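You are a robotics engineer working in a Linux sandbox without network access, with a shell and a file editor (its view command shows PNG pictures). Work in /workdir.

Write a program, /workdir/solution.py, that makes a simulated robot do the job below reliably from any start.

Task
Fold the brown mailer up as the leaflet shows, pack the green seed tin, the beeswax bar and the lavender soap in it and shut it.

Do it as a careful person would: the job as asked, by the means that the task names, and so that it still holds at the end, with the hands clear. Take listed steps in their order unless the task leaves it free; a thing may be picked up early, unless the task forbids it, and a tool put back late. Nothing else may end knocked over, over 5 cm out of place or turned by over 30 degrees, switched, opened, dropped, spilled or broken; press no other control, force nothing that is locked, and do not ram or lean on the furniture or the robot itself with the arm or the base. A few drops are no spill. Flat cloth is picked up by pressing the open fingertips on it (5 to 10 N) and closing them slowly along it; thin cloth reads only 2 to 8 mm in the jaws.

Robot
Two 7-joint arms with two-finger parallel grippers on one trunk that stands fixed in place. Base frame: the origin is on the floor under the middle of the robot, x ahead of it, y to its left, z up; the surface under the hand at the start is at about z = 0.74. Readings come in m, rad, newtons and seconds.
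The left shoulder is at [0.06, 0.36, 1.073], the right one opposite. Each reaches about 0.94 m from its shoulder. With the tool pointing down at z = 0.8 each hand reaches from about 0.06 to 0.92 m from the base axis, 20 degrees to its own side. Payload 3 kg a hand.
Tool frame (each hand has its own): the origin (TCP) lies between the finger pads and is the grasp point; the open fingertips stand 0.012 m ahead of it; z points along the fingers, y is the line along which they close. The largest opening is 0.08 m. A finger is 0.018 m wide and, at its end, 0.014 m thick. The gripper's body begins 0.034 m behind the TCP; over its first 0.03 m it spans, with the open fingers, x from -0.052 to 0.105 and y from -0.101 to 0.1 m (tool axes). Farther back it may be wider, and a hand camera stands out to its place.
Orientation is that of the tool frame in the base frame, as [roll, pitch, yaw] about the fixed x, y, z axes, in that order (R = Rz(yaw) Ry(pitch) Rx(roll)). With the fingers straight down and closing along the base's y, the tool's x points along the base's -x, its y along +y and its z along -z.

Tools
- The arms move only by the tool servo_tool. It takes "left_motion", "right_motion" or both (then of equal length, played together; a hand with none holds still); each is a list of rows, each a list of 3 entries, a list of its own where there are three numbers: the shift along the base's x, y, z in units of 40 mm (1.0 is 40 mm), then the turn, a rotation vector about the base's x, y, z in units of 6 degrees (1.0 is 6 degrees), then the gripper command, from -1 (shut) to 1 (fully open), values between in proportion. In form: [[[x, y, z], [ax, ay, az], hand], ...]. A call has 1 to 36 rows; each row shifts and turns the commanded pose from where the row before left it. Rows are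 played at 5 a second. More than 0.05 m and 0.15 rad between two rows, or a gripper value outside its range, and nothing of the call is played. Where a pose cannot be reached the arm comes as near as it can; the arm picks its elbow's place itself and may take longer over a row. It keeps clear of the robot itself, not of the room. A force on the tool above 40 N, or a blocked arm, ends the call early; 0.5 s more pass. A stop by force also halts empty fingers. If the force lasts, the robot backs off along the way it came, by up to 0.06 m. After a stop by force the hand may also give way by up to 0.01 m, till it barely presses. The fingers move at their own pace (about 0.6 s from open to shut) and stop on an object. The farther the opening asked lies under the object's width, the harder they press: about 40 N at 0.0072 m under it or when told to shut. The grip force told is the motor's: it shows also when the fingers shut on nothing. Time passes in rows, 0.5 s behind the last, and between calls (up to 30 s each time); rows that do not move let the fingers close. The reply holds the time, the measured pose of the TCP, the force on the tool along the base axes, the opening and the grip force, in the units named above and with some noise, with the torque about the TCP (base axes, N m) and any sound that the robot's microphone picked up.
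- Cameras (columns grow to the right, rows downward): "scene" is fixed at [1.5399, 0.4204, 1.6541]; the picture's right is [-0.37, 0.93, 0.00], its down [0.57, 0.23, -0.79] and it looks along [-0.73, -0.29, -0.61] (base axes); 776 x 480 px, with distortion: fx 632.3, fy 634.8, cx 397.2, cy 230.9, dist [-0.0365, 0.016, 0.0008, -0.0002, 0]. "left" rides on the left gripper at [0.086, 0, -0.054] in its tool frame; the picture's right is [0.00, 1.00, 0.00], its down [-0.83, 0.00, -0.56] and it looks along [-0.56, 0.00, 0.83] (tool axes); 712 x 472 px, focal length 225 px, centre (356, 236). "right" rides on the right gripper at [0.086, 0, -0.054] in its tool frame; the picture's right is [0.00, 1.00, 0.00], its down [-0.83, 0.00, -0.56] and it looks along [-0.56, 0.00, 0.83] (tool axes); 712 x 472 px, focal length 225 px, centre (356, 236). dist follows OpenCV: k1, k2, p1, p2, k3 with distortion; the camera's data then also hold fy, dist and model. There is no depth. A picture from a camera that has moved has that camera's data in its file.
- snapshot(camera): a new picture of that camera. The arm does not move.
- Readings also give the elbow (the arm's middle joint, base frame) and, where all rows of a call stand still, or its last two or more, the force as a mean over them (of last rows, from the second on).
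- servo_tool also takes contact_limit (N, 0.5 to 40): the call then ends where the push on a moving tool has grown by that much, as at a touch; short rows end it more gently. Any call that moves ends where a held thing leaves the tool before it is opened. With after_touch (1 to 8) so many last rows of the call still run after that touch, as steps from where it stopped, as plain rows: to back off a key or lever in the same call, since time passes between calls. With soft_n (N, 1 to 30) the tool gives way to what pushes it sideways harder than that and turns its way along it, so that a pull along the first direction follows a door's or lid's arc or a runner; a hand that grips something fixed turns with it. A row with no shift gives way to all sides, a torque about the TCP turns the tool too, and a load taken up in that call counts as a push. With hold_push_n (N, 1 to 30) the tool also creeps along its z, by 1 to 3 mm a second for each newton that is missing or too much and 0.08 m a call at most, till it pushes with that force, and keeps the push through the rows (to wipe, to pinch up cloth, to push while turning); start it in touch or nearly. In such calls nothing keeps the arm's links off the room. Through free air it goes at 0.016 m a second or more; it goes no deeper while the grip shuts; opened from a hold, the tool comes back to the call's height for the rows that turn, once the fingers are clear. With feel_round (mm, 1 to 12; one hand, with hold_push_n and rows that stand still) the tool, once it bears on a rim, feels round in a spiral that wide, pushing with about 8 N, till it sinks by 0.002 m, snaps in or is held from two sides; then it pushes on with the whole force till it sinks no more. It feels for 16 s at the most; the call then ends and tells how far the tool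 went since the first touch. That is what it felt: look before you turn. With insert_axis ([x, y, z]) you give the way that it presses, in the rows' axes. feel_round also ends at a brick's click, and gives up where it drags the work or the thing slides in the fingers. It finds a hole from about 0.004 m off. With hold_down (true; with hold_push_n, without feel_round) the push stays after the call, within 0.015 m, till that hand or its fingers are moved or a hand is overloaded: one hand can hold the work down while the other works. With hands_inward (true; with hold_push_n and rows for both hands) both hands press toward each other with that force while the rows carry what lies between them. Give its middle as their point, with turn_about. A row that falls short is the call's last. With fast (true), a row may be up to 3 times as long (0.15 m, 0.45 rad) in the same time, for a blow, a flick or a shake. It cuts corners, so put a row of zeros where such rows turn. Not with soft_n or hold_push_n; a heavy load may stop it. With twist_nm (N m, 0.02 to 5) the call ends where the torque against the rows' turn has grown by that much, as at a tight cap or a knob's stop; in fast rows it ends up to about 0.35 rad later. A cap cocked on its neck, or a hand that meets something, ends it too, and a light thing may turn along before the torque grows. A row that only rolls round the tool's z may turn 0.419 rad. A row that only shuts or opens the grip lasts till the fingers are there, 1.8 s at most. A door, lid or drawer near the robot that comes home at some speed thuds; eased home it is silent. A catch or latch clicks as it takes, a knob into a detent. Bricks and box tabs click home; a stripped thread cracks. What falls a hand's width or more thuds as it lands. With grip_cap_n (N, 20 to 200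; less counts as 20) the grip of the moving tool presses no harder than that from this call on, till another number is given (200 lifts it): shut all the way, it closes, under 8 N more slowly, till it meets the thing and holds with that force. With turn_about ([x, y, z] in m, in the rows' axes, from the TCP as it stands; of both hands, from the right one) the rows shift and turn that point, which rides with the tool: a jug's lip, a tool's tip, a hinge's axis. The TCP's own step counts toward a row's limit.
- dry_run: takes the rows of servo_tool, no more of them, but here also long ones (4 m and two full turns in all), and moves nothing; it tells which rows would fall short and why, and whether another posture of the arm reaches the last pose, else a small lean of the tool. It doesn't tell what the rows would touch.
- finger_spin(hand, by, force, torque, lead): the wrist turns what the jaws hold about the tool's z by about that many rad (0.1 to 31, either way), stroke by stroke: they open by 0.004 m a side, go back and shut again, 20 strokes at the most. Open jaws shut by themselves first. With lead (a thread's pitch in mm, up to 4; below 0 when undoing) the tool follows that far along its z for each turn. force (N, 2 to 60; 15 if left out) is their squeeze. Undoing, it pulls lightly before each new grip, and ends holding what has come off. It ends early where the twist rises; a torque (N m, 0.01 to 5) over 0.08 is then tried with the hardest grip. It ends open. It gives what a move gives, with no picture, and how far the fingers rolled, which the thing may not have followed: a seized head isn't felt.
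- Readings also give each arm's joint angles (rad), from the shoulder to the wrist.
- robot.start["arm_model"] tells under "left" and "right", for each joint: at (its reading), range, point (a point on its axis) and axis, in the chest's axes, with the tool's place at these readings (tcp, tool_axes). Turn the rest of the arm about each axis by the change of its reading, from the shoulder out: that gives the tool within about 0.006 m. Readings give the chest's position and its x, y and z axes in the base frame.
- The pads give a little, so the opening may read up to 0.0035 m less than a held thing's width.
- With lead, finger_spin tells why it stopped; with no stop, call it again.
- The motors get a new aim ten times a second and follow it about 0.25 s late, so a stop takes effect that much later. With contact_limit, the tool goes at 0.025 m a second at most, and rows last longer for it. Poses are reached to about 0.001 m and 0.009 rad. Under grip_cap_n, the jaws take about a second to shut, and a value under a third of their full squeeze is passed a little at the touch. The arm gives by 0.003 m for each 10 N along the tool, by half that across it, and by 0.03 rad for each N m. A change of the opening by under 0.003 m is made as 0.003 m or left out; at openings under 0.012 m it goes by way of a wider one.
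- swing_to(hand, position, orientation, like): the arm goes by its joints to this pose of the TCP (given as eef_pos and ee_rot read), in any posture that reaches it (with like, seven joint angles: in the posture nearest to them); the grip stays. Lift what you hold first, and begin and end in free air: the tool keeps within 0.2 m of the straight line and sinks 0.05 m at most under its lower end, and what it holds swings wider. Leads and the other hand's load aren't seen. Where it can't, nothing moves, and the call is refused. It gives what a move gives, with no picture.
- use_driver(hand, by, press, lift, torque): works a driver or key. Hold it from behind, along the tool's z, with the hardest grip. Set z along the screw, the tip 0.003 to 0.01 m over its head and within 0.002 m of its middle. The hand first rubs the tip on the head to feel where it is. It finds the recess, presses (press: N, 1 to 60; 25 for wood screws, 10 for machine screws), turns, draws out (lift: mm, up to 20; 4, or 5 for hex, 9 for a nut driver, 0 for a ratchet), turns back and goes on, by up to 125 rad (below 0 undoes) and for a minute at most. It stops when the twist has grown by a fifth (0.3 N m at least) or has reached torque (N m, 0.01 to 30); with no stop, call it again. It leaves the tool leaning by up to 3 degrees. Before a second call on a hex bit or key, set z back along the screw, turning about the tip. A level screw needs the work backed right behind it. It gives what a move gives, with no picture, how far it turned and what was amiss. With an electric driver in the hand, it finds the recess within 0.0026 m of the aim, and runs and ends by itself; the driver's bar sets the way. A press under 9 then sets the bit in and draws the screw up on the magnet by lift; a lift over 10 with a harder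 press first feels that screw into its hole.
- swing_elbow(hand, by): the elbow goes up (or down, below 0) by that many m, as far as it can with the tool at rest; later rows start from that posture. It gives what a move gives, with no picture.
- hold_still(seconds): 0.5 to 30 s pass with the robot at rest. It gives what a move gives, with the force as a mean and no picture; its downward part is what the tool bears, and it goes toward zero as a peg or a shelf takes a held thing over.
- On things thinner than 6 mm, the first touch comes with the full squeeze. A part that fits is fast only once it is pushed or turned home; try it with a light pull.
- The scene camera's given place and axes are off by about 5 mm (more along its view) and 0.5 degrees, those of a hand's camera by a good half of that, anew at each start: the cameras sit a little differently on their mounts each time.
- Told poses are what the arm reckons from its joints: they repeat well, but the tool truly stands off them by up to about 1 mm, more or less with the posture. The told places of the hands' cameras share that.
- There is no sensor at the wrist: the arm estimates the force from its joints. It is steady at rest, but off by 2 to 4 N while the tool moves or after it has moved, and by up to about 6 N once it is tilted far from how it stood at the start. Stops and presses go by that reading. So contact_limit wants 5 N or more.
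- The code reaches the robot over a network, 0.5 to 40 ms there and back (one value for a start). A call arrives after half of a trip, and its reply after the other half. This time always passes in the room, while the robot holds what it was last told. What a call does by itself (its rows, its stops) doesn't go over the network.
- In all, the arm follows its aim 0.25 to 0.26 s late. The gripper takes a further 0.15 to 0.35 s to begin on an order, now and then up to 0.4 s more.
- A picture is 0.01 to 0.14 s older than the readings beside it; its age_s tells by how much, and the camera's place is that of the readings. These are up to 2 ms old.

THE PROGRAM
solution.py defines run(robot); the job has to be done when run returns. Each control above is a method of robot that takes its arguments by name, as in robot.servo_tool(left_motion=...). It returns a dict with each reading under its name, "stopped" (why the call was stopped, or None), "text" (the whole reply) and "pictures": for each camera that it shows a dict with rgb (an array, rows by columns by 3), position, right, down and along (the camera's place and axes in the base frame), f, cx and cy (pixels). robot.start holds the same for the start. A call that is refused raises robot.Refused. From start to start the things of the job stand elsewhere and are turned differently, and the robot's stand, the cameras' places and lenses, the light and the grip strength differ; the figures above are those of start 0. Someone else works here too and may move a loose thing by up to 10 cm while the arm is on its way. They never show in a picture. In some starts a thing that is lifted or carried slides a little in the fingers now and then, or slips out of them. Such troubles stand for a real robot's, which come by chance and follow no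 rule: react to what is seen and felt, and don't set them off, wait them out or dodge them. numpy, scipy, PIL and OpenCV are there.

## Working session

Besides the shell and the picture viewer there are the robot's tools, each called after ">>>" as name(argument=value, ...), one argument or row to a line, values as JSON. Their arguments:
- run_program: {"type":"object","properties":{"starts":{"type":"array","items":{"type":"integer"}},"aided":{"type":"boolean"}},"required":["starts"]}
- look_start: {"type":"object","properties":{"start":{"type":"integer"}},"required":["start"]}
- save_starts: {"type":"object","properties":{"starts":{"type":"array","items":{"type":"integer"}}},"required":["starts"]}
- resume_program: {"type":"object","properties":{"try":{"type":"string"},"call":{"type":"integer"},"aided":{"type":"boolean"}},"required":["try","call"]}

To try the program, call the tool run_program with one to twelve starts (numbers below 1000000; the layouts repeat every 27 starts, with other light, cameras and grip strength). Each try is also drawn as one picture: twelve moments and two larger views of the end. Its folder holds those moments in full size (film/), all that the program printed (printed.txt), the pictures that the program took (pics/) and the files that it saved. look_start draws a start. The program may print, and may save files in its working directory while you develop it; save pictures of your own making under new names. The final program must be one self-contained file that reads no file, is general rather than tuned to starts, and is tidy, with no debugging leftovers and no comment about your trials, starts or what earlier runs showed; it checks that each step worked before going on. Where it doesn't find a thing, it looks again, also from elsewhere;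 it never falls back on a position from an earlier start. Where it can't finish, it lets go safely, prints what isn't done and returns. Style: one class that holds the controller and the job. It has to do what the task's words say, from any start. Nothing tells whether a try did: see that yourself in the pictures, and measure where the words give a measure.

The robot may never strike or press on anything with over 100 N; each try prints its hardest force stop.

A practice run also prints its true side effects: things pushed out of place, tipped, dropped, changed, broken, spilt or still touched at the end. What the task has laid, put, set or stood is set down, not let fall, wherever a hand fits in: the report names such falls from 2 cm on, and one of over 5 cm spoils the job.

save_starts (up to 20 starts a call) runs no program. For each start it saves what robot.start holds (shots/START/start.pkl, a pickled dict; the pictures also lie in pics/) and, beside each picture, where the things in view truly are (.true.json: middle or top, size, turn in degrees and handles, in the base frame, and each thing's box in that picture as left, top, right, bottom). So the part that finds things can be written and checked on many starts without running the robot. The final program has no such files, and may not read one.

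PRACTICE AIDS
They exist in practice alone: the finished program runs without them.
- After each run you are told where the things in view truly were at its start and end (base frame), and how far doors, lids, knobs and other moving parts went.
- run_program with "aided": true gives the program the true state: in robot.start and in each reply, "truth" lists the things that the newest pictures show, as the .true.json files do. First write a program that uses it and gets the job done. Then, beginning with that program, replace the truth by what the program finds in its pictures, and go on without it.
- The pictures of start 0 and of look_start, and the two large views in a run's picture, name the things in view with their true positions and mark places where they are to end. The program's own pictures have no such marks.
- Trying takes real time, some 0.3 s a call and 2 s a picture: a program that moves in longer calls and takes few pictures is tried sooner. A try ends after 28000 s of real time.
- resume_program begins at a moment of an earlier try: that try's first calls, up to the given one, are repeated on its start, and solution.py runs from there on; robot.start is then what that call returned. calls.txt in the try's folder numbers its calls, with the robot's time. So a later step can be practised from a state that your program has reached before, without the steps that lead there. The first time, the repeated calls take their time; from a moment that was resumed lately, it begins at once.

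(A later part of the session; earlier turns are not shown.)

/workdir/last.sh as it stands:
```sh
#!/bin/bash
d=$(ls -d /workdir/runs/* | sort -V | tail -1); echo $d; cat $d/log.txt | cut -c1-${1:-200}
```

>>> run_program(
  starts=[14],
  aided=true,
)

```text
start 14: the program ran to its end; ended at 64 s after 39 calls; force stops 1, the hardest at 40 N; side effects: swap box is still touched; swap box back is still touched; picture: runs/019_start14/film.png
truly, at the start (base frame, m): brown mailer middle [0.621, -0.043, 0.742], turned 172.0 degrees; green seed tin middle [0.871, 0.072, 0.748], turned 52.0 degrees; brown mailer inside top [0.621, -0.047, 0.743], turned 172.0 degrees; beeswax bar middle [0.893, -0.077, 0.748], turned 81.0 degrees; lavender soap middle [0.347, -0.061, 0.749], turned -107.0 degrees; mailer leaflet middle [0.632, -0.403, 0.873], turned 174.0 degrees; brown mailer front wall middle [0.633, 0.037, 0.742], turned to 0.0 degrees (shut 90.0, open 0.0); brown mailer right front ear middle [0.522, 0.052, 0.742], turned to -0.0 degrees (shut 90.0, open 0.0); brown mailer tuck flap middle [0.587, -0.275, 0.742], turned to -0.0 degrees (shut 90.0, open 0.0); brown mailer right lid wing middle [0.496, -0.186, 0.742], turned to 0.0 degrees (shut 90.0, open 0.0); brown mailer left front ear middle [0.744, 0.019, 0.742], turned to -0.0 degrees (shut 90.0, open 0.0); brown mailer lid middle [0.598, -0.201, 0.742], turned to 0.0 degrees (shut 90.0, open 0.0); brown mailer right back ear middle [0.499, -0.105, 0.741], turned to 0.0 degrees (shut 90.0, open 0.0); brown mailer back wall middle [0.61, -0.123, 0.741], turned to 0.0 degrees (shut 90.0, open 0.0); brown mailer left lid wing middle [0.7, -0.216, 0.742], turned to 0.0 degrees (shut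 90.0, open 0.0); brown mailer right outer wall middle [0.5, -0.025, 0.742], turned to -0.0 degrees (shut 90.0, open 0.0)
truly, at the end (base frame, m): brown mailer middle [0.631, -0.044, 0.742], turned 173.0 degrees; green seed tin middle [0.871, 0.072, 0.748], turned 52.0 degrees; brown mailer inside top [0.631, -0.048, 0.743], turned 173.0 degrees; beeswax bar middle [0.893, -0.077, 0.748], turned 81.0 degrees; lavender soap middle [0.347, -0.061, 0.749], turned -107.0 degrees; brown mailer right inner wall middle [0.446, -0.021, 0.742], turned to -0.0 degrees (shut 90.0, open 0.0); brown mailer right wall top middle [0.477, -0.025, 0.742], turned to -0.0 degrees (shut 90.0, open 0.0); brown mailer left outer wall middle [0.753, -0.06, 0.742], turned to 0.0 degrees (shut 90.0, open 0.0); brown mailer back wall middle [0.621, -0.124, 0.741], turned to -0.0 degrees (shut 90.0, open 0.0); brown mailer front wall middle [0.641, 0.035, 0.742], turned to 0.0 degrees (shut 90.0, open 0.0); brown mailer left back ear middle [0.733, -0.137, 0.742], turned to 0.0 degrees (shut 90.0, open 0.0); brown mailer right outer wall middle [0.509, -0.029, 0.742], turned to 0.0 degrees (shut 90.0, open 0.0); brown mailer left front ear middle [0.752, 0.02, 0.742], turned to 0.0 degrees (shut 90.0, open 0.0); brown mailer left wall top middle [0.785, -0.064, 0.742], turned to -0.0 degrees (shut 90.0, open 0.0); brown mailer right front ear middle [0.529, 0.048, 0.742], turned to 0.0 degrees (shut 90.0, open 0.0); brown mailer right back ear middle [0.51, -0.109, 0.742], turned to 0.0 degrees (shut 90.0, open 0.0)
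truly, parts that move: brown mailer front wall turns from 90 (shut) to 0 (open) degrees: 0 at the start, 0 to 0 on the way, 0 at the end; brown mailer right front ear turns from 90 (shut) to 0 (open) degrees: -0 at the start, -0 to -0 on the way, 0 at the end; brown mailer tuck flap turns from 90 (shut) to 0 (open) degrees: -0 at the start, -0 to -0 on the way, -0 at the end; brown mailer right lid wing turns from 90 (shut) to 0 (open) degrees: 0 at the start, 0 to 0 on the way, 0 at the end; brown mailer left front ear turns from 90 (shut) to 0 (open) degrees: -0 at the start, -0 to -0 on the way, 0 at the end; brown mailer lid turns from 90 (shut) to 0 (open) degrees: 0 at the start, 0 to 0 on the way, 0 at the end; brown mailer right back ear turns from 90 (shut) to 0 (open) degrees: 0 at the start, 0 to 0 on the way, 0 at the end; brown mailer back wall turns from 90 (shut) to 0 (open) degrees: 0 at the start, 0 to 0 on the way, -0 at the end
```

```bash
cd /workdir; ./last.sh 260
```

```text
/workdir/runs/019_start14
vert hand [ 0.4 27.4  0.4] blank [ 0. 16.  0.] [-1.0, -3.9, 9.7]
vert hand [  0.2 -29.   -0.2] blank [  2. -17.   1.] [0.9, 4.9, 5.6]
shut hand [ 0.8 27.2 -0.1] blank [ 1. 25.  0.] [-4.2, -3.7, 11.5]
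shut hand [  1.4 -28.1   0. ] blank [  1. -23.   0.] [-2.8, 9.1, 10.2]
tilt y hand [-1.2 27.6 -0.3] blank [ 0. 21.  0.] [-0.1, -5.2, 10.3]
tilt y hand [  0.7 -28.8  -0.1] blank [  1. -20.   0.] [0.5, 8.0, 11.4]
tilt x open hand [ 0.9 24.3 -0.9] blank [ 1. 23.  0.] [0.0, -5.3, 13.5]
tilt x open hand [  1.  -29.6  -1.8] blank [  1. -25.  -1.] [1.2, 5.8, 7.3]
36 hold l [-43.2   1.7  15.9] cmd [-40.   0.  22.] F [ 8.1 -5.5 21.6] gap 0.08 t 56.7
  stopped: 39 stopped in row 1 (right hand): the force on the tool passed its limit at 40 N (the readings are from after the stop); the commanded pose is now the me
     [0.631, -0.044, 0.742] 173.0 0 
ABORT
```

```bash
cd /workdir; ls runs/019_start14/film; tail -4 runs/019_start14/joints.txt; tail -4 runs/019_start14/calls.txt; python3 -c "
from PIL import Image
import glob
f=sorted(glob.glob('runs/019_start14/film/*'))[-1]
im=Image.open(f);print(im.size);im.save('pics/l.png')"
```

```text
00_0s.png
01_7s.png
02_12s.png
03_18s.png
04_23s.png
05_29s.png
06_34s.png
07_39s.png
08_45s.png
09_55s.png
10_63s.png
11_64s.png
[[0.6707, -0.05, 0.7559], [-3.141, -0.215, -0.121], [0.192, 1.051, 0.503, 1.454, -0.873, 0.663, -2.15], [0.3791, -0.3295, 1.1497], [3.14, 0.0, 3.14], [0.075, -0.766, 0.014, 2.552, 0.012, 1.356, 0.086]]
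[[0.671, -0.0502, 0.7559], [-3.141, -0.215, -0.121], [0.194, 1.052, 0.503, 1.452, -0.873, 0.665, -2.152], [0.3293, -0.0995, 0.9997], [-3.138, 0.002, 3.021], [0.269, -0.49, 0.511, 2.705, 0.295, 0.895, 0.66]]
[[0.6711, -0.0502, 0.7559], [-3.141, -0.215, -0.121], [0.194, 1.052, 0.503, 1.45, -0.873, 0.665, -2.154], [0.4034, -0.0155, 0.7647], [-3.136, 0.002, 3.021], [0.351, 0.506, 0.353, 2.374, -0.548, 0.337, 1.306]]
[[0.6709, -0.0505, 0.7562], [-3.14, -0.209, -0.121], [0.194, 1.051, 0.504, 1.452, -0.867, 0.67, -2.155], [0.4028, -0.0153, 0.7521], [-3.138, 0.002, 3.021], [0.377, 0.539, 0.323, 2.363, -0.571, 0.312, 1.326]]
36 56.7 s servo_tool
37 59.4 s servo_tool
38 62.6 s servo_tool
39 64.0 s servo_tool
(640, 400)
```

View /workdir/pics/l.png

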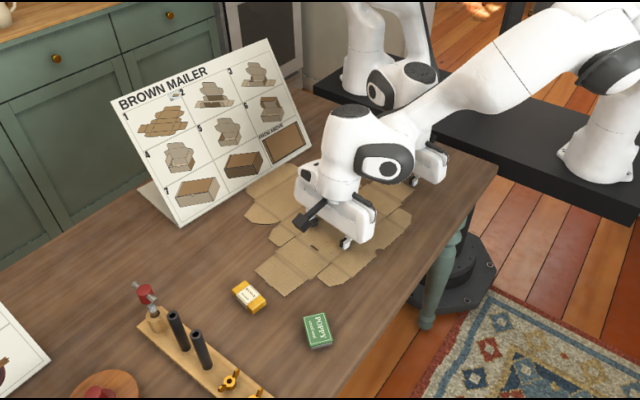

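```bash
cd /workdir && ls && cat lib.py && cat solution.py && cat last.sh
```

```text
__pycache__
geo.py
last.sh
lib.py
pics
rect.py
runs
shots
solution.py
start0
tab.py
import numpy as np, json, time, builtins
from scipy.spatial.transform import Rotation as Rot
from PIL import Image
np.set_printoptions(precision=4,suppress=True,linewidth=200)
def log(*a):
    with open('log.txt','a') as f: builtins.print(*a,file=f)
def rv(v): return Rot.from_rotvec(v).as_matrix()
def Rz(a): return rv([0,0,a])
def unit(v): v=np.asarray(v,float); return v/np.linalg.norm(v)
def frame(z,x):
    z=unit(z); x=unit(np.asarray(x,float)-z*np.dot(x,z)); return np.column_stack([x,np.cross(z,x),z])
rad=np.radians
sin=lambda d:np.sin(rad(d))
cos=lambda d:np.cos(rad(d))
class Abort(Exception): pass
def guarded(f):
    def run(robot):
        try: f(robot)
        except Abort: log('ABORT')
    return run
class X:
    def __init__(s,robot):
        s.r=robot; s.bad=False; s.T={}; s.g={}; s.cmd={}; s.n=0; s.take(robot.start); s.n=0
        for h in('left','right'):
            s.g[h]=float(np.clip(s.last[h+'_finger_gap']/0.04-1,-1,1)) if s.last[h+'_grip_force']<3 else -1
            s.sync(h)
        s.c,s.B=s.box() if s.T else (None,None)
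    def sync(s,h): s.cmd[h]=(s.pos(h),s.rot(h))
    def take(s,o):
        if 'left_eef_pos' in o: s.last=o; 
        s.n+=1
        if 'left_eef_pos' in o:
            with open('joints.txt','a') as f: f.write(json.dumps([o[h+k] for h in('left','right') for k in('_eef_pos','_ee_rot','_joint angles')])+'\n')
        for t in o.get('truth',[]) or []: s.T[t['name']]=t
        for l in o.get('text','').split('\n'):
            if 'sound' in l or 'microph' in l or 'heard' in l: log('  SOUND',s.n,l)
        return o
    def pos(s,h): return np.array(s.last[h+'_eef_pos'])
    def rot(s,h): return Rot.from_euler('xyz',s.last[h+'_ee_rot']).as_matrix()
    def rows(s,h,way,step,turn):
        p,R=s.cmd[h]; out=[]
        for w in way:
            q,Q=np.asarray(w[0],float),w[1]; g=w[2] if len(w)>2 else s.g[h]; s.g[h]=g
            v=Rot.from_matrix(Q@R.T).as_rotvec()
            n=int(max(1,np.ceil(np.linalg.norm(q-p)/step),np.ceil(np.linalg.norm(v)/turn)))
            out+=[[((q-p)/n/0.04).tolist(),(np.degrees(v)/n/6).tolist(),g]]*n
            p,R=q,Q
        s.cmd[h]=(p,R)
        return out
    def go(s,left=None,right=None,step=0.03,turn=0.12,ok=False,**kw):
        M={h:s.rows(h,w,step,turn) for h,w in(('left',left),('right',right)) if w}
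        n=max(map(len,M.values()))
        for h in M: M[h]+=[[[0,0,0],[0,0,0],s.g[h]]]*(n-len(M[h]))
        for i in range(0,n,36):
            o=s.take(s.r.servo_tool(**{h+'_motion':M[h][i:i+36] for h in M},**kw))
            if o['stopped']:
                if 'as much as was asked' not in o['stopped']:
                    log('  stopped:',s.n,o['stopped'][:150]); s.angles()
                    if not ok: raise Abort()
                for h in M: s.sync(h)
                break
        for h in M:
            e=np.linalg.norm(s.pos(h)-s.cmd[h][0])
            if e>0.012 and not ok: s.bad=True
            if e>0.012: log('  short',s.n,h,(s.pos(h)-s.cmd[h][0])*1000, [l for l in o['text'].split('\n') if ':' not in l or 'reach' in l or 'short' in l or 'note' in l])
        if s.bad: raise Abort()
        return o
    def mv(s,h,*way,**kw): return s.go(**{h:list(way)},**kw)
    def grip(s,h,g): return s.mv(h,(*s.cmd[h],g))
    def snap(s,c): return s.take(s.r.snapshot(camera=c))['pictures'][c]
    def box(s):
        m=s.T['brown mailer']; return np.array([*m['centre'][:2],0.74]),Rz(rad(m['yaw']))
    def P(s,a,b,z): return s.c+s.B@np.array([a,b,z])/1000
    def loc(s,p): return np.round(s.B.T@(np.asarray(p)-s.c)*1000,1)
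    def angles(s,tag=''):
        ab=lambda n:''.join(w[0] for w in n.split()[2:]) if len(n.split())>3 else n.split()[2]
        m=s.T['brown mailer']
        log('   ',tag,m['centre'],m['yaw'],m['tilt'],' '.join(f"{ab(n)}={t['now']:.1f}" for n,t in sorted(s.T.items()) if 'now' in t and n.startswith('brown') and abs(t['now'])>0.15))
    def st(s,h,tag=''):
        log(s.n,tag,h[0],s.loc(s.pos(h)),'cmd',s.loc(s.cmd[h][0]),'F',np.round(s.B.T@s.last[h+'_wrist_force'],1),'gap',s.last[h+'_finger_gap'],'t',s.last['clock'])
    def brief(s,h,*names):
        return f"{s.loc(s.pos(h))} F{np.round(s.B.T@s.last[h+'_wrist_force'],1)} "+' '.join(f"{s.T['brown mailer '+n]['now']:.1f}" for n in names)+f" c{s.loc(s.T['brown mailer']['centre'])[:2]}"
    def off(s,h,v=(0,0,0.02)):
        s.sync(h); s.go(**{h:[(s.pos(h)+v,s.rot(h))]},ok=True); s.sync(h)
    def reloc(s): s.c,s.B=s.box()
import sys,os
sys.path.insert(0,'/workdir')
from lib import *
@guarded
def run(robot):
    x=X(robot); P=x.P; B=x.B
    x.go(right=[([0.38,-0.33,1.15],x.rot('right'))])
    x.go(left=[(P(-20,0,150),x.rot('left'))])
    D=B@frame([0,0,-1],[1,0,0])
    for tag,R,g,z in(('vert',D,1,15.5),('shut',D,-1,15.5),('tilt y',rv(B@[0,rad(-20),0])@D,1,18),('tilt x open',rv(B@[rad(15),0,0])@D,0,25)):
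      for d in(1,-1):
        x.reloc(); B=x.B
        x.go(left=[(P(0,0,45),R,g),(P(0,0,z+5),R)],step=0.015)
        x.go(left=[x.cmd['left']]*3,hold_push_n=10); x.sync('left')
        p=x.pos('left'); c0=np.array(x.T['brown mailer']['centre'])
        x.go(left=[(p+[0,0.03*d,0],R)],step=0.004,hold_push_n=10)
        log(tag,'hand',(x.pos('left')-p)*1000,'blank',(x.T['brown mailer']['centre']-c0)*1000,x.last['left_wrist_force'])
        x.off('left')
    x.reloc(); B=x.B
    RH=rv(B@[0,rad(12),0])@B@frame([0,0,-1],[-1,0,0])
    x.go(left=[(P(-40,0,100),B@frame([0,0,-1],[0,-1,0]),1),(P(-40,0,100),RH),(P(-40,0,22),RH)])
    x.go(left=[x.cmd['left']]*4,hold_push_n=25,hold_down=True); x.st('left','hold'); x.reloc(); B=x.B
    n='brown mailer right outer wall'
    def lean(R,t): return rv(B@[0,rad(t),0])@R
    side=B@frame([0,0,-1],[1,0,0]); pad=B@frame([0,0,-1],[0,1,0])
    x.go(right=[([0.33,-0.1,1.0],side)])
    for tag,R,g,off,yy in(('side',side,0,9.6,0),('pad',lean(pad,3),1,-40,25),('back',pad,-1,14,25)):
        e=214.6+off
        x.go(right=[(P(e+10,yy,100),R,g),(P(e+6,yy,25),R,g)])
        x.go(right=[(P(e+6,yy,5),R)],contact_limit=5); z0=x.loc(x.pos('right'))[2]; log(tag,'z0',z0)
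        for dz in(0,0.7,1.4,2.1):
            x.go(right=[(P(e+6,yy,z0+dz),R)])
            x.go(right=[(P(e-6,yy,z0+dz),R)],contact_limit=5); log(dz,x.brief('right'))
        x.go(right=[(P(e+6,yy,z0+8),R)]);x.go(right=[(P(e+6,yy,z0),R)])
        x.go(right=[(P(e-6,yy,z0),R)],contact_limit=5); e0=x.loc(x.pos('right'))[0]
        x.go(right=[(P(e0-3.5,yy,z0-0.5),R)]*2)
        for a in(3,6,9):
            x.go(right=[(P(e0-3.5-121*(1-cos(a)),yy,z0+121*sin(a)),R)],step=0.003); log(a,x.brief('right','right outer wall','right wall top','right inner wall'))
            if x.T[n]['now']<1: break
        x.go(right=[(P(e+10,yy,z0+30),R)]); x.angles('rel')
        x.go(right=[(P(e+10,yy,100),R)])
#!/bin/bash
d=$(ls -d /workdir/runs/* | sort -V | tail -1); echo $d; cat $d/log.txt | cut -c1-${1:-200}
```

View /workdir/start0/pics/000_scene.png

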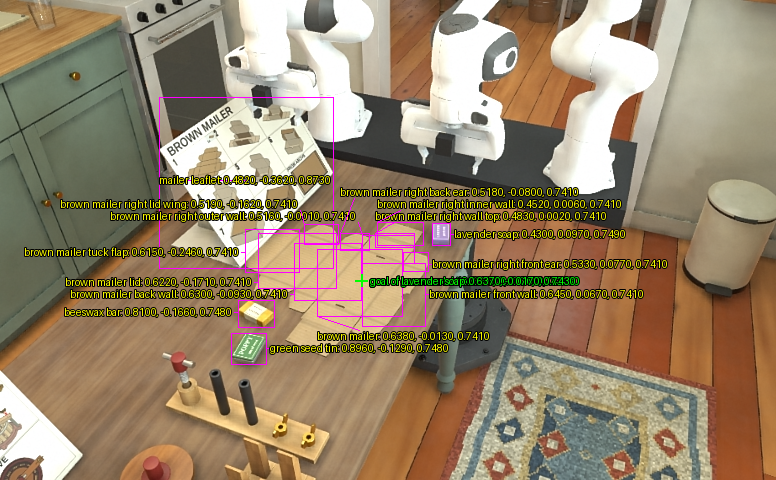

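```bash
cd /workdir && cat tab.py && python3 tab.py && ./last.sh 220 | head -40 && cat geo.py rect.py && ls pics runs
```

```text
import json,pickle,sys,glob,os
for s in sorted(int(os.path.basename(d)) for d in glob.glob('shots/*')):
    T={}
    for c in ['scene','left','right']:
        for t in json.load(open(f'shots/{s}/pics/000_{c}.true.json'))['things']: T[t['name']]=t
    st=pickle.load(open(f'shots/{s}/start.pkl','rb'))
    o=f'{s:2d} '
    for n in ['brown mailer','green seed tin','beeswax bar','lavender soap','mailer leaflet']:
        t=T.get(n)
        o+=(f"{n[:5]} {t['centre'][0]:.3f},{t['centre'][1]:.3f} y{t['yaw']:.0f} {[int(v*1000) for v in t['size']]} | " if t else f'{n} none | ')
    print(o, T['brown mailer']['foot_top_z'], [n for n in T if not n.startswith('brown') and n not in ['green seed tin','beeswax bar','lavender soap','mailer leaflet']])
 0 brown 0.638,-0.013 y174 [186, 103, 3] | green 0.896,-0.129 y-173 [61, 43, 17] | beesw 0.810,-0.166 y-101 [66, 34, 17] | laven 0.430,0.097 y-162 [62, 40, 18] | maile 0.482,-0.362 y177 [420, 193, 265] |  [0.74, 0.743] []
 1 brown 0.607,-0.030 y135 [186, 103, 3] | green 0.809,0.010 y-3 [61, 43, 17] | beesw 0.854,-0.142 y-111 [66, 34, 17] | laven 0.304,-0.028 y96 [62, 40, 18] | maile 0.632,-0.379 y176 [420, 193, 265] |  [0.74, 0.743] []
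 2 brown 0.541,0.109 y174 [186, 103, 3] | green 0.789,-0.007 y-174 [61, 43, 17] | beesw 0.888,0.147 y100 [66, 34, 17] | laven 0.350,-0.038 y-101 [62, 40, 18] | maile 0.503,-0.322 y-172 [420, 193, 265] |  [0.74, 0.743] []
 3 brown 0.541,-0.034 y-46 [186, 103, 3] | green 0.839,0.044 y88 [61, 43, 17] | beesw 0.805,-0.041 y-89 [66, 34, 17] | laven 0.287,-0.095 y170 [62, 40, 18] | maile 0.562,-0.351 y-178 [420, 193, 265] |  [0.74, 0.743] []
 4 brown 0.632,0.202 y-95 [186, 103, 3] | green 0.825,0.456 y-132 [61, 43, 17] | beesw 0.713,0.502 y57 [66, 34, 17] | laven 0.784,-0.059 y-104 [62, 40, 18] | mailer leaflet none |  [0.74, 0.743] ['brass wing nut', 'oak stave']
 5 brown 0.700,0.003 y104 [186, 103, 3] | green 0.863,0.087 y-116 [61, 43, 17] | beesw 0.889,-0.113 y-174 [66, 34, 17] | laven 0.322,0.147 y72 [62, 40, 18] | maile 0.519,-0.369 y-179 [420, 193, 265] |  [0.74, 0.743] []
 6 brown 0.602,0.033 y-178 [186, 103, 3] | green 0.805,-0.104 y-56 [61, 43, 17] | beesw 0.908,0.118 y-7 [66, 34, 17] | laven 0.316,0.066 y-48 [62, 40, 18] | maile 0.665,-0.342 y-178 [420, 193, 265] |  [0.74, 0.743] []
 7 brown 0.551,0.177 y-148 [186, 103, 3] | green 0.932,0.212 y-115 [61, 43, 17] | beesw 0.810,-0.023 y-38 [66, 34, 17] | laven 0.354,0.256 y-130 [62, 40, 18] | maile 0.539,-0.217 y179 [420, 193, 265] |  [0.74, 0.743] []
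 8 brown 0.523,0.143 y-135 [186, 103, 3] | green 0.846,0.244 y173 [61, 43, 17] | beesw 0.805,0.146 y-177 [66, 34, 17] | laven 0.285,0.121 y9 [62, 40, 18] | maile 0.650,-0.260 y178 [420, 193, 265] |  [0.74, 0.743] []
 9 brown 0.645,0.033 y118 [186, 103, 3] | green 0.846,0.139 y-104 [61, 43, 17] | beesw 0.857,-0.001 y-124 [66, 34, 17] | laven 0.301,0.101 y-35 [62, 40, 18] | maile 0.616,-0.362 y-177 [420, 193, 265] |  [0.74, 0.743] []
10 brown 0.545,0.191 y180 [186, 103, 3] | green 0.851,0.013 y18 [61, 43, 17] | beesw 0.904,0.130 y138 [66, 34, 17] | laven 0.284,0.092 y176 [62, 40, 18] | maile 0.582,-0.213 y-179 [420, 193, 265] |  [0.74, 0.743] []
11 brown 0.576,0.144 y179 [186, 103, 3] | green 0.823,-0.004 y-89 [61, 43, 17] | beesw 0.896,0.141 y151 [66, 34, 17] | laven 0.303,0.074 y75 [62, 40, 18] | maile 0.539,-0.228 y173 [420, 193, 265] |  [0.74, 0.743] []
12 brown 0.650,0.282 y-72 [186, 103, 3] | green 0.644,0.582 y119 [61, 43, 17] | beesw 0.755,0.548 y91 [66, 34, 17] | laven 0.618,-0.024 y4 [62, 40, 18] | mailer leaflet none |  [0.74, 0.743] []
13 brown 0.588,0.027 y-146 [186, 103, 3] | green 0.818,0.054 y-135 [61, 43, 17] | beesw 0.870,-0.088 y-5 [66, 34, 17] | laven 0.343,0.036 y-20 [62, 40, 18] | maile 0.641,-0.344 y-175 [420, 193, 265] |  [0.74, 0.743] []
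14 brown 0.621,-0.043 y172 [186, 103, 3] | green 0.871,0.072 y52 [61, 43, 17] | beesw 0.893,-0.077 y81 [66, 34, 17] | laven 0.347,-0.061 y-107 [62, 40, 18] | maile 0.632,-0.403 y174 [420, 193, 265] |  [0.74, 0.743] []
15 brown 0.627,0.125 y64 [186, 103, 3] | green 0.925,0.202 y8 [61, 43, 17] | beesw 0.826,0.262 y-11 [66, 34, 17] | laven 0.313,0.192 y-170 [62, 40, 18] | maile 0.700,-0.194 y-171 [420, 193, 265] |  [0.74, 0.743] []
16 brown 0.590,0.124 y162 [186, 103, 3] | green 0.851,0.144 y99 [61, 43, 17] | beesw 0.930,0.239 y-90 [66, 34, 17] | laven 0.371,-0.048 y-180 [62, 40, 18] | maile 0.551,-0.257 y-176 [420, 193, 265] |  [0.74, 0.743] []
17 brown 0.487,-0.079 y6 [186, 103, 3] | green 0.725,0.111 y64 [61, 43, 17] | beesw 0.821,-0.060 y-86 [66, 34, 17] | laven 0.266,0.106 y-95 [62, 40, 18] | maile 0.614,-0.328 y-169 [420, 193, 265] |  [0.74, 0.743] []
18 brown 0.575,0.044 y178 [186, 103, 3] | green 0.854,0.013 y99 [61, 43, 17] | beesw 0.755,-0.164 y63 [66, 34, 17] | laven 0.279,0.073 y-74 [62, 40, 18] | maile 0.555,-0.358 y180 [420, 193, 265] |  [0.74, 0.743] []
19 brown 0.560,0.090 y-171 [186, 103, 3] | green 0.852,-0.109 y-169 [61, 43, 17] | beesw 0.875,-0.016 y159 [66, 34, 17] | laven 0.286,0.109 y-126 [62, 40, 18] | maile 0.698,-0.326 y-179 [420, 193, 265] |  [0.74, 0.743] []
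20 brown 0.517,0.049 y-123 [186, 103, 3] | green 0.803,-0.132 y101 [61, 43, 17] | beesw 0.912,0.123 y3 [66, 34, 17] | laven 0.271,0.072 y176 [62, 40, 18] | maile 0.645,-0.333 y-172 [420, 193, 265] |  [0.74, 0.743] []
21 brown 0.640,-0.021 y88 [186, 103, 3] | green 0.847,0.008 y-87 [61, 43, 17] | beesw 0.806,-0.156 y3 [66, 34, 17] | laven 0.292,0.092 y43 [62, 40, 18] | maile 0.632,-0.396 y-172 [420, 193, 265] |  [0.74, 0.743] []
22 brown 0.560,-0.015 y165 [186, 103, 3] | green 0.812,0.056 y-166 [61, 43, 17] | beesw 0.827,-0.176 y-148 [66, 34, 17] | laven 0.308,-0.119 y-3 [62, 40, 18] | maile 0.553,-0.383 y175 [420, 193, 265] |  [0.74, 0.743] []
23 brown 0.608,-0.101 y150 [186, 103, 3] | green 0.825,-0.032 y-104 [61, 43, 17] | beesw 0.899,-0.126 y107 [66, 34, 17] | laven 0.357,0.044 y-45 [62, 40, 18] | maile 0.716,-0.417 y-166 [420, 193, 265] |  [0.74, 0.743] []
24 brown 0.573,-0.050 y29 [186, 103, 3] | green 0.815,0.108 y-62 [61, 43, 17] | beesw 0.866,-0.021 y130 [66, 34, 17] | laven 0.274,0.087 y59 [62, 40, 18] | maile 0.569,-0.328 y-169 [420, 193, 265] |  [0.74, 0.743] []
25 brown 0.589,0.232 y22 [186, 103, 3] | green 0.917,0.140 y-47 [61, 43, 17] | beesw 0.875,0.278 y-87 [66, 34, 17] | laven 0.344,0.261 y-139 [62, 40, 18] | maile 0.602,-0.114 y-177 [420, 193, 265] |  [0.74, 0.743] []
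26 brown 0.545,0.109 y176 [186, 103, 3] | green 0.872,-0.046 y-67 [61, 43, 17] | beesw 0.870,0.159 y113 [66, 34, 17] | laven 0.306,0.010 y-141 [62, 40, 18] | maile 0.540,-0.299 y-176 [420, 193, 265] |  [0.74, 0.743] []
/workdir/runs/019_start14
vert hand [ 0.4 27.4  0.4] blank [ 0. 16.  0.] [-1.0, -3.9, 9.7]
vert hand [  0.2 -29.   -0.2] blank [  2. -17.   1.] [0.9, 4.9, 5.6]
shut hand [ 0.8 27.2 -0.1] blank [ 1. 25.  0.] [-4.2, -3.7, 11.5]
shut hand [  1.4 -28.1   0. ] blank [  1. -23.   0.] [-2.8, 9.1, 10.2]
tilt y hand [-1.2 27.6 -0.3] blank [ 0. 21.  0.] [-0.1, -5.2, 10.3]
tilt y hand [  0.7 -28.8  -0.1] blank [  1. -20.   0.] [0.5, 8.0, 11.4]
tilt x open hand [ 0.9 24.3 -0.9] blank [ 1. 23.  0.] [0.0, -5.3, 13.5]
tilt x open hand [  1.  -29.6  -1.8] blank [  1. -25.  -1.] [1.2, 5.8, 7.3]
36 hold l [-43.2   1.7  15.9] cmd [-40.   0.  22.] F [ 8.1 -5.5 21.6] gap 0.08 t 56.7
  stopped: 39 stopped in row 1 (right hand): the force on the tool passed its limit at 40 N (the readings are from after the stop); the commanded pose is now the me
     [0.631, -0.044, 0.742] 173.0 0 
ABORT
import json,pickle,sys,glob,os,numpy as np,collections
D=collections.defaultdict(lambda:collections.defaultdict(list))
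for s in range(27):
    T={}
    for c in ['scene','left','right']:
        for t in json.load(open(f'shots/{s}/pics/000_{c}.true.json'))['things']: T[t['name']]=t
    m=T['brown mailer'];a=np.radians(m['yaw']);R=np.array([[np.cos(a),-np.sin(a),0],[np.sin(a),np.cos(a),0],[0,0,1]]);c=np.array(m['centre'])
    for n,t in T.items():
        if not n.startswith('brown mailer '):continue
        for k in ['centre','pivot','top']:
            if k in t: D[n][k].append(R.T@(np.array(t[k])-c)*1000)
        if 'handles' in t: D[n]['h'].append(R.T@(np.array(t['handles'][0])-c)*1000)
        if 'axis' in t: D[n]['axis'].append(R.T@(np.array(t['axis'])))
        if 'size' in t: D[n]['size'].append(np.array(t['size'])*1000)
        if 'shut_open' in t: D[n]['so'].append(t['shut_open']+[t['now']])
for n in sorted(D):
    print(n[13:],len(next(iter(D[n].values()))),{k:np.round(np.mean(v,0),1).tolist() for k,v in D[n].items()})
import json,glob,sys,numpy as np,cv2
d=sorted(glob.glob('runs/*'))[-1]
c,B=map(np.array,json.load(open(d+'/box.json')))
fs=sorted(glob.glob(d+'/pics/0*_left.png'))[1:]
def rect(f,x0,x1,y0,y1,s=6):
    J=json.load(open(f[:-3]+'json')); im=cv2.imread(f)
    X,Y=np.meshgrid(np.arange(x0,x1,1/s),np.arange(y1,y0,-1/s))
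    P=np.stack([X,Y,0*X+3],-1)/1000@B.T+c-J['position']
    z=P@J['along'];u=J['f']*(P@J['right'])/z+J['cx'];v=J['f']*(P@J['down'])/z+J['cy']
    o=cv2.remap(im,(u-.5).astype('f4'),(v-.5).astype('f4'),cv2.INTER_CUBIC)
    for a in range(int(np.ceil(x0/10))*10,x1,10):
        cv2.line(o,((a-x0)*s,0),((a-x0)*s,8),(255,255,255)); cv2.putText(o,str(a),((a-x0)*s-10,20),0,.35,(255,255,255))
        for b in range(int(np.ceil(y0/10))*10,y1,10): cv2.circle(o,((a-x0)*s,(y1-b)*s),1,(255,0,0),-1)
    for b in range(int(np.ceil(y0/10))*10,y1,10): cv2.putText(o,str(b),(0,(y1-b)*s+4),0,.35,(255,255,255))
    return o
a=rect(fs[0],60,230,-120,20); b=rect(fs[2],60,150,40,180)
cv2.imwrite('pics/l.png',np.hstack([a,b]))
pics:
l.png
m0.png
m1.png
m2.png

runs:
003_start0
004_start0
005_start0
006_start0
007_start0
008_start0
009_start0
010_start0
011_start0
012_start0
013_start0
014_start0
015_start0
016_start10
017_start0
018_start18
019_start14
```

```bash
cd /workdir && python3 -c "
import pickle,json
s=pickle.load(open('shots/0/start.pkl','rb'))
for k,v in s.items():
    if k=='pictures':
        for c,p in v.items(): print(c,{a:(b if a!='rgb' else b.shape) for a,b in p.items()})
    elif k=='text': print(v[:1500])
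    else: print(k,v)
"; cat shots/0/pics/000_scene.true.json | head -c 3000
```

```text
stopped None
clock: 0.0
left_eef_pos: [0.5089, 0.1328, 0.996]
left_ee_rot: [3.141, 0.002, -3.141]
left_wrist_force: [0.0, 0.0, 0.0]
left_torque: [0.0, 0.0, 0.0]
left_finger_gap: 0.0799
left_grip_force: 0.1
left_joint angles: [0.363, -0.038, 0.105, 2.321, 0.005, 0.857, 0.464]
left_elbow: [0.1218, 0.3269, 1.3921]
right_eef_pos: [0.5174, -0.2531, 1.0299]
right_ee_rot: [-3.141, 0.0, 3.142]
right_wrist_force: [0.0, 0.0, 0.0]
right_torque: [0.0, 0.0, 0.0]
right_finger_gap: 0.0799
right_grip_force: 0.1
right_joint angles: [0.115, -0.183, 0.112, 2.389, 0.024, 0.934, 0.211]
right_elbow: [0.0822, -0.348, 1.3991]
chest position: [0.0001, 0.0001, 1.0732]
chest axes: [[1.0, -0.0002, 0.0], [0.0002, 1.0, 0.0], [0.0, 0.0, 1.0]]
clock 0.0
left_eef_pos [0.5089, 0.1328, 0.996]
left_ee_rot [3.141, 0.002, -3.141]
left_wrist_force [0.0, 0.0, 0.0]
left_torque [0.0, 0.0, 0.0]
left_finger_gap 0.0799
left_grip_force 0.1
left_joint angles [0.363, -0.038, 0.105, 2.321, 0.005, 0.857, 0.464]
left_elbow [0.1218, 0.3269, 1.3921]
right_eef_pos [0.5174, -0.2531, 1.0299]
right_ee_rot [-3.141, 0.0, 3.142]
right_wrist_force [0.0, 0.0, 0.0]
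right_torque [0.0, 0.0, 0.0]
right_finger_gap 0.0799
right_grip_force 0.1
right_joint angles [0.115, -0.183, 0.112, 2.389, 0.024, 0.934, 0.211]
right_elbow [0.0822, -0.348, 1.3991]
chest position [0.0001, 0.0001, 1.0732]
chest axes [[1.0, -0.0002, 0.0], [0.0002, 1.0, 0.0], [0.0, 0.0, 1.0]]
scene {'position': array([1.5399, 0.4204, 1.6541]), 'right': array([-0.3677,  0.93  ,  0.    ]), 'down': array([ 0.5711,  0.2258, -0.7892]), 'along': array([-0.7339, -0.2902, -0.6142]), 'f': 632.3, 'cx': 397.2, 'cy': 230.9, 'fy': 634.8, 'dist': array([-0.0365,  0.016 ,  0.0008, -0.0002,  0.    ]), 'model': 'radial', 'age_s': 0.045, 'rgb': (480, 776, 3)}
right {'position': array([ 0.4309, -0.2526,  1.0838]), 'right': array([-4.e-04,  1.e+00,  7.e-04]), 'down': array([0.826 , 0.    , 0.5636]), 'along': array([ 5.636e-01,  8.000e-04, -8.260e-01]), 'f': 225.2, 'cx': 356.0, 'cy': 236.0, 'age_s': 0.04, 'rgb': (472, 712, 3)}
left {'position': array([0.4226, 0.1325, 1.0495]), 'right': array([-4.e-04,  1.e+00,  1.e-03]), 'down': array([ 8.256e-01, -2.000e-04,  5.643e-01]), 'along': array([ 0.5643,  0.0012, -0.8256]), 'f': 225.2, 'cx': 356.0, 'cy': 236.0, 'age_s': 0.041, 'rgb': (472, 712, 3)}
arm_model {'left': {'at': [0.36355, -0.0377, 0.10489, 2.32146, 0.00454, 0.85643, 0.46513], 'range': [[-2.86234, 2.86234], [-1.72788, 1.72788], [-2.86234, 2.86234], [0.10472, 3.03687], [-2.86234, 2.86234], [-0.57596, 3.12414], [-3.64774, 2.07694]], 'point': [[0.06, 0.36, 0.0], [0.06, 0.36, 0.0], [0.0489, 0.3642, 0.3158], [0.1224, 0.327, 0.3189], [0.4301, 0.1722, 0.13], [0.4301, 0.1722, 0.13], [0.5088, 0.1327, 0.0231]], 'axis': [[0.0, 0.0, -1.0], [0.3556, 0.9346, 0.0], [0.0352, -0.0134, -0.9993], [0.4514, 0.8923, 0.0039], [-0.676, 0.3391, 0.6542], [0.4488, 0.8937, 0.0005], [-0.0013, 0.0001, 1.0]], 'slides': [False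, False, False, False, False, False, False], 'tcp': [0.509, 0.1327, -0.0769], 'tool_axes': [[-1.0, 0.0003, -0.0013], [0.0003, 1.0, -0.0001], [0.0013, -0.0001, -1.0]]}, 'right': {'at': [0.11502, -0.18291, 0.11222, 2.38883, 0.02496, 0.9341, 0.21084], 'range': [[-2.86234, 2.86234], [-1.72788, 1.72788], [-2.86234, 2.86234], [0.10472, 3.03687], [-2.86234, 2.86234], [-0.57596, 3.12414], [-3.64774, 2.07694]], 'point': [[0.06, -0.36, 0.0], [0.06, -0.36, 0.0], [0.0029, -0.3666, 0.3107], [0.0819, -0.3482, 0.3256], [0.4315, -0.2714, 0.1638], [0.4315, -0.2714, 0.1638], [0.5176, -0.253, 0.0569]], 'axis': [[0.0, 0.0, 1.0], [-0.1148, 0.9934, 0.0], [-0.1806, -0.0209, 0.9833], [-0.2235, 0.9745, -0.0204], [0.7866, 0.168, -0.5942], [-0.2091, 0.9779, -0.0002], [0.0005, -0.0001, -1.0]], 'slides': [False, False, False, False, False, False, False], 'tcp': [0.5176, -0.253, -0.0431], 'tool_axes': [[-1.0, 0.0003, -0.0005], [0.0003, 1.0, -0.0001], [0.0005, -0.0001, -1.0]]}}
{"time_s": 0.0, "things": [{"name": "brown mailer", "centre": [0.638, -0.013, 0.741], "size": [0.186, 0.103, 0.003], "yaw": 174.0, "tilt": 0, "foot_top_z": [0.74, 0.743], "box": [317, 249, 402, 316]}, {"name": "green seed tin", "centre": [0.896, -0.129, 0.748], "size": [0.061, 0.043, 0.017], "yaw": -173.0, "tilt": 0, "foot_top_z": [0.74, 0.757], "box": [231, 333, 266, 364]}, {"name": "brown mailer inside", "top": [0.637, -0.017, 0.743], "size": [0.142, 0.076], "yaw": 174.0}, {"name": "beeswax bar", "centre": [0.81, -0.166, 0.748], "size": [0.066, 0.034, 0.017], "yaw": -101.0, "tilt": 0, "foot_top_z": [0.74, 0.757], "box": [238, 300, 274, 327]}, {"name": "lavender soap", "centre": [0.43, 0.097, 0.749], "size": [0.062, 0.04, 0.018], "yaw": -162.0, "tilt": 0, "foot_top_z": [0.74, 0.758], "box": [432, 223, 450, 245]}, {"name": "mailer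 leaflet", "centre": [0.482, -0.362, 0.873], "size": [0.42, 0.193, 0.265], "yaw": 177.0, "tilt": 0, "foot_top_z": [0.74, 1.005], "box": [159, 97, 333, 268]}, {"name": "brown mailer right front ear", "centre": [0.533, 0.077, 0.741], "handles": [[0.516, 0.075, 0.741]], "moves": "turns", "axis": [0.1, 1.0, 0.0], "pivot": [0.556, 0.077, 0.741], "now": -0.0, "shut_open": [90.0, 0.0], "box": [403, 252, 428, 271]}, {"name": "brown mailer right wall top", "centre": [0.483, 0.002, 0.741], "moves": "turns", "axis": [0.1, 1.0, 0.0], "pivot": [0.487, 0.002, 0.741], "now": -0.0, "shut_open": [90.0, 0.0], "box": [375, 233, 414, 247]}, {"name": "brown mailer right outer wall", "centre": [0.516, -0.001, 0.741], "moves": "turns", "axis": [0.1, 1.0, 0.0], "pivot": [0.545, -0.004, 0.741], "now": -0.0, "shut_open": [90.0, 0.0], "box": [362, 235, 414, 263]}, {"name": "brown mailer right inner wall", "centre": [0.452, 0.006, 0.741], "handles": [[0.431, 0.008, 0.741]], "moves": "turns", "axis": [0.1, 1.0, 0.0], "pivot": [0.48, 0.003, 0.741], "now": -0.0, "shut_open": [90.0, 0.0], "box": [377, 222, 423, 245]}, {"name": "brown mailer front wall", "centre": [0.645, 0.067, 0.741], "moves": "turns", "axis": [1.0, -0.1, 0.0], "pivot": [0.643, 0.039, 0.741], "now": 0.0, "shut_open": [90.0, 0.0], "box": [362, 263, 425, 326]}, {"name": "brown mailer right lid wing", "centre": [0.519, -0.162, 0.741], "handles": [[0.498, -0.17, 0.741]], "moves": "turns", "axis": [0.1, 1.0, 0.0], "pivot": [0.54, -0.162, 0.741], "now": 0.0, "shut_open": [90.0, 0.0], "box": [304, 224, 338, 244]}, {"name": "brown mailer tuck flap", "centre": [0.615, -0.246, 0.741], "handles": [[0.613, -0.264, 0.741]], "moves": "turns", "axis": [-1.0, 0.1, 0.0], "pivot": [0.617, -0.221, 0.741], "now": -0.0, "shut_open": [90.0, 0.0], "box": [245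, 229, 299, 272]}, {"name": "brown mailer lid", "centre": [0.622, -0.171, 0.741], "moves": "turns", "axis": [-1.0, 0.1, 0.0], "pivot": [0.627, -0.122, 0.741], "now": -0.0, "shut_open": [90.0, 0.0], "box": [258, 233, 336, 288]}, {"name": "brown mailer right back ear", "centre": [0.518, -0.08, 0.741], "handles": [[0.501, -0.075, 0.741]], "moves": "turns",
```

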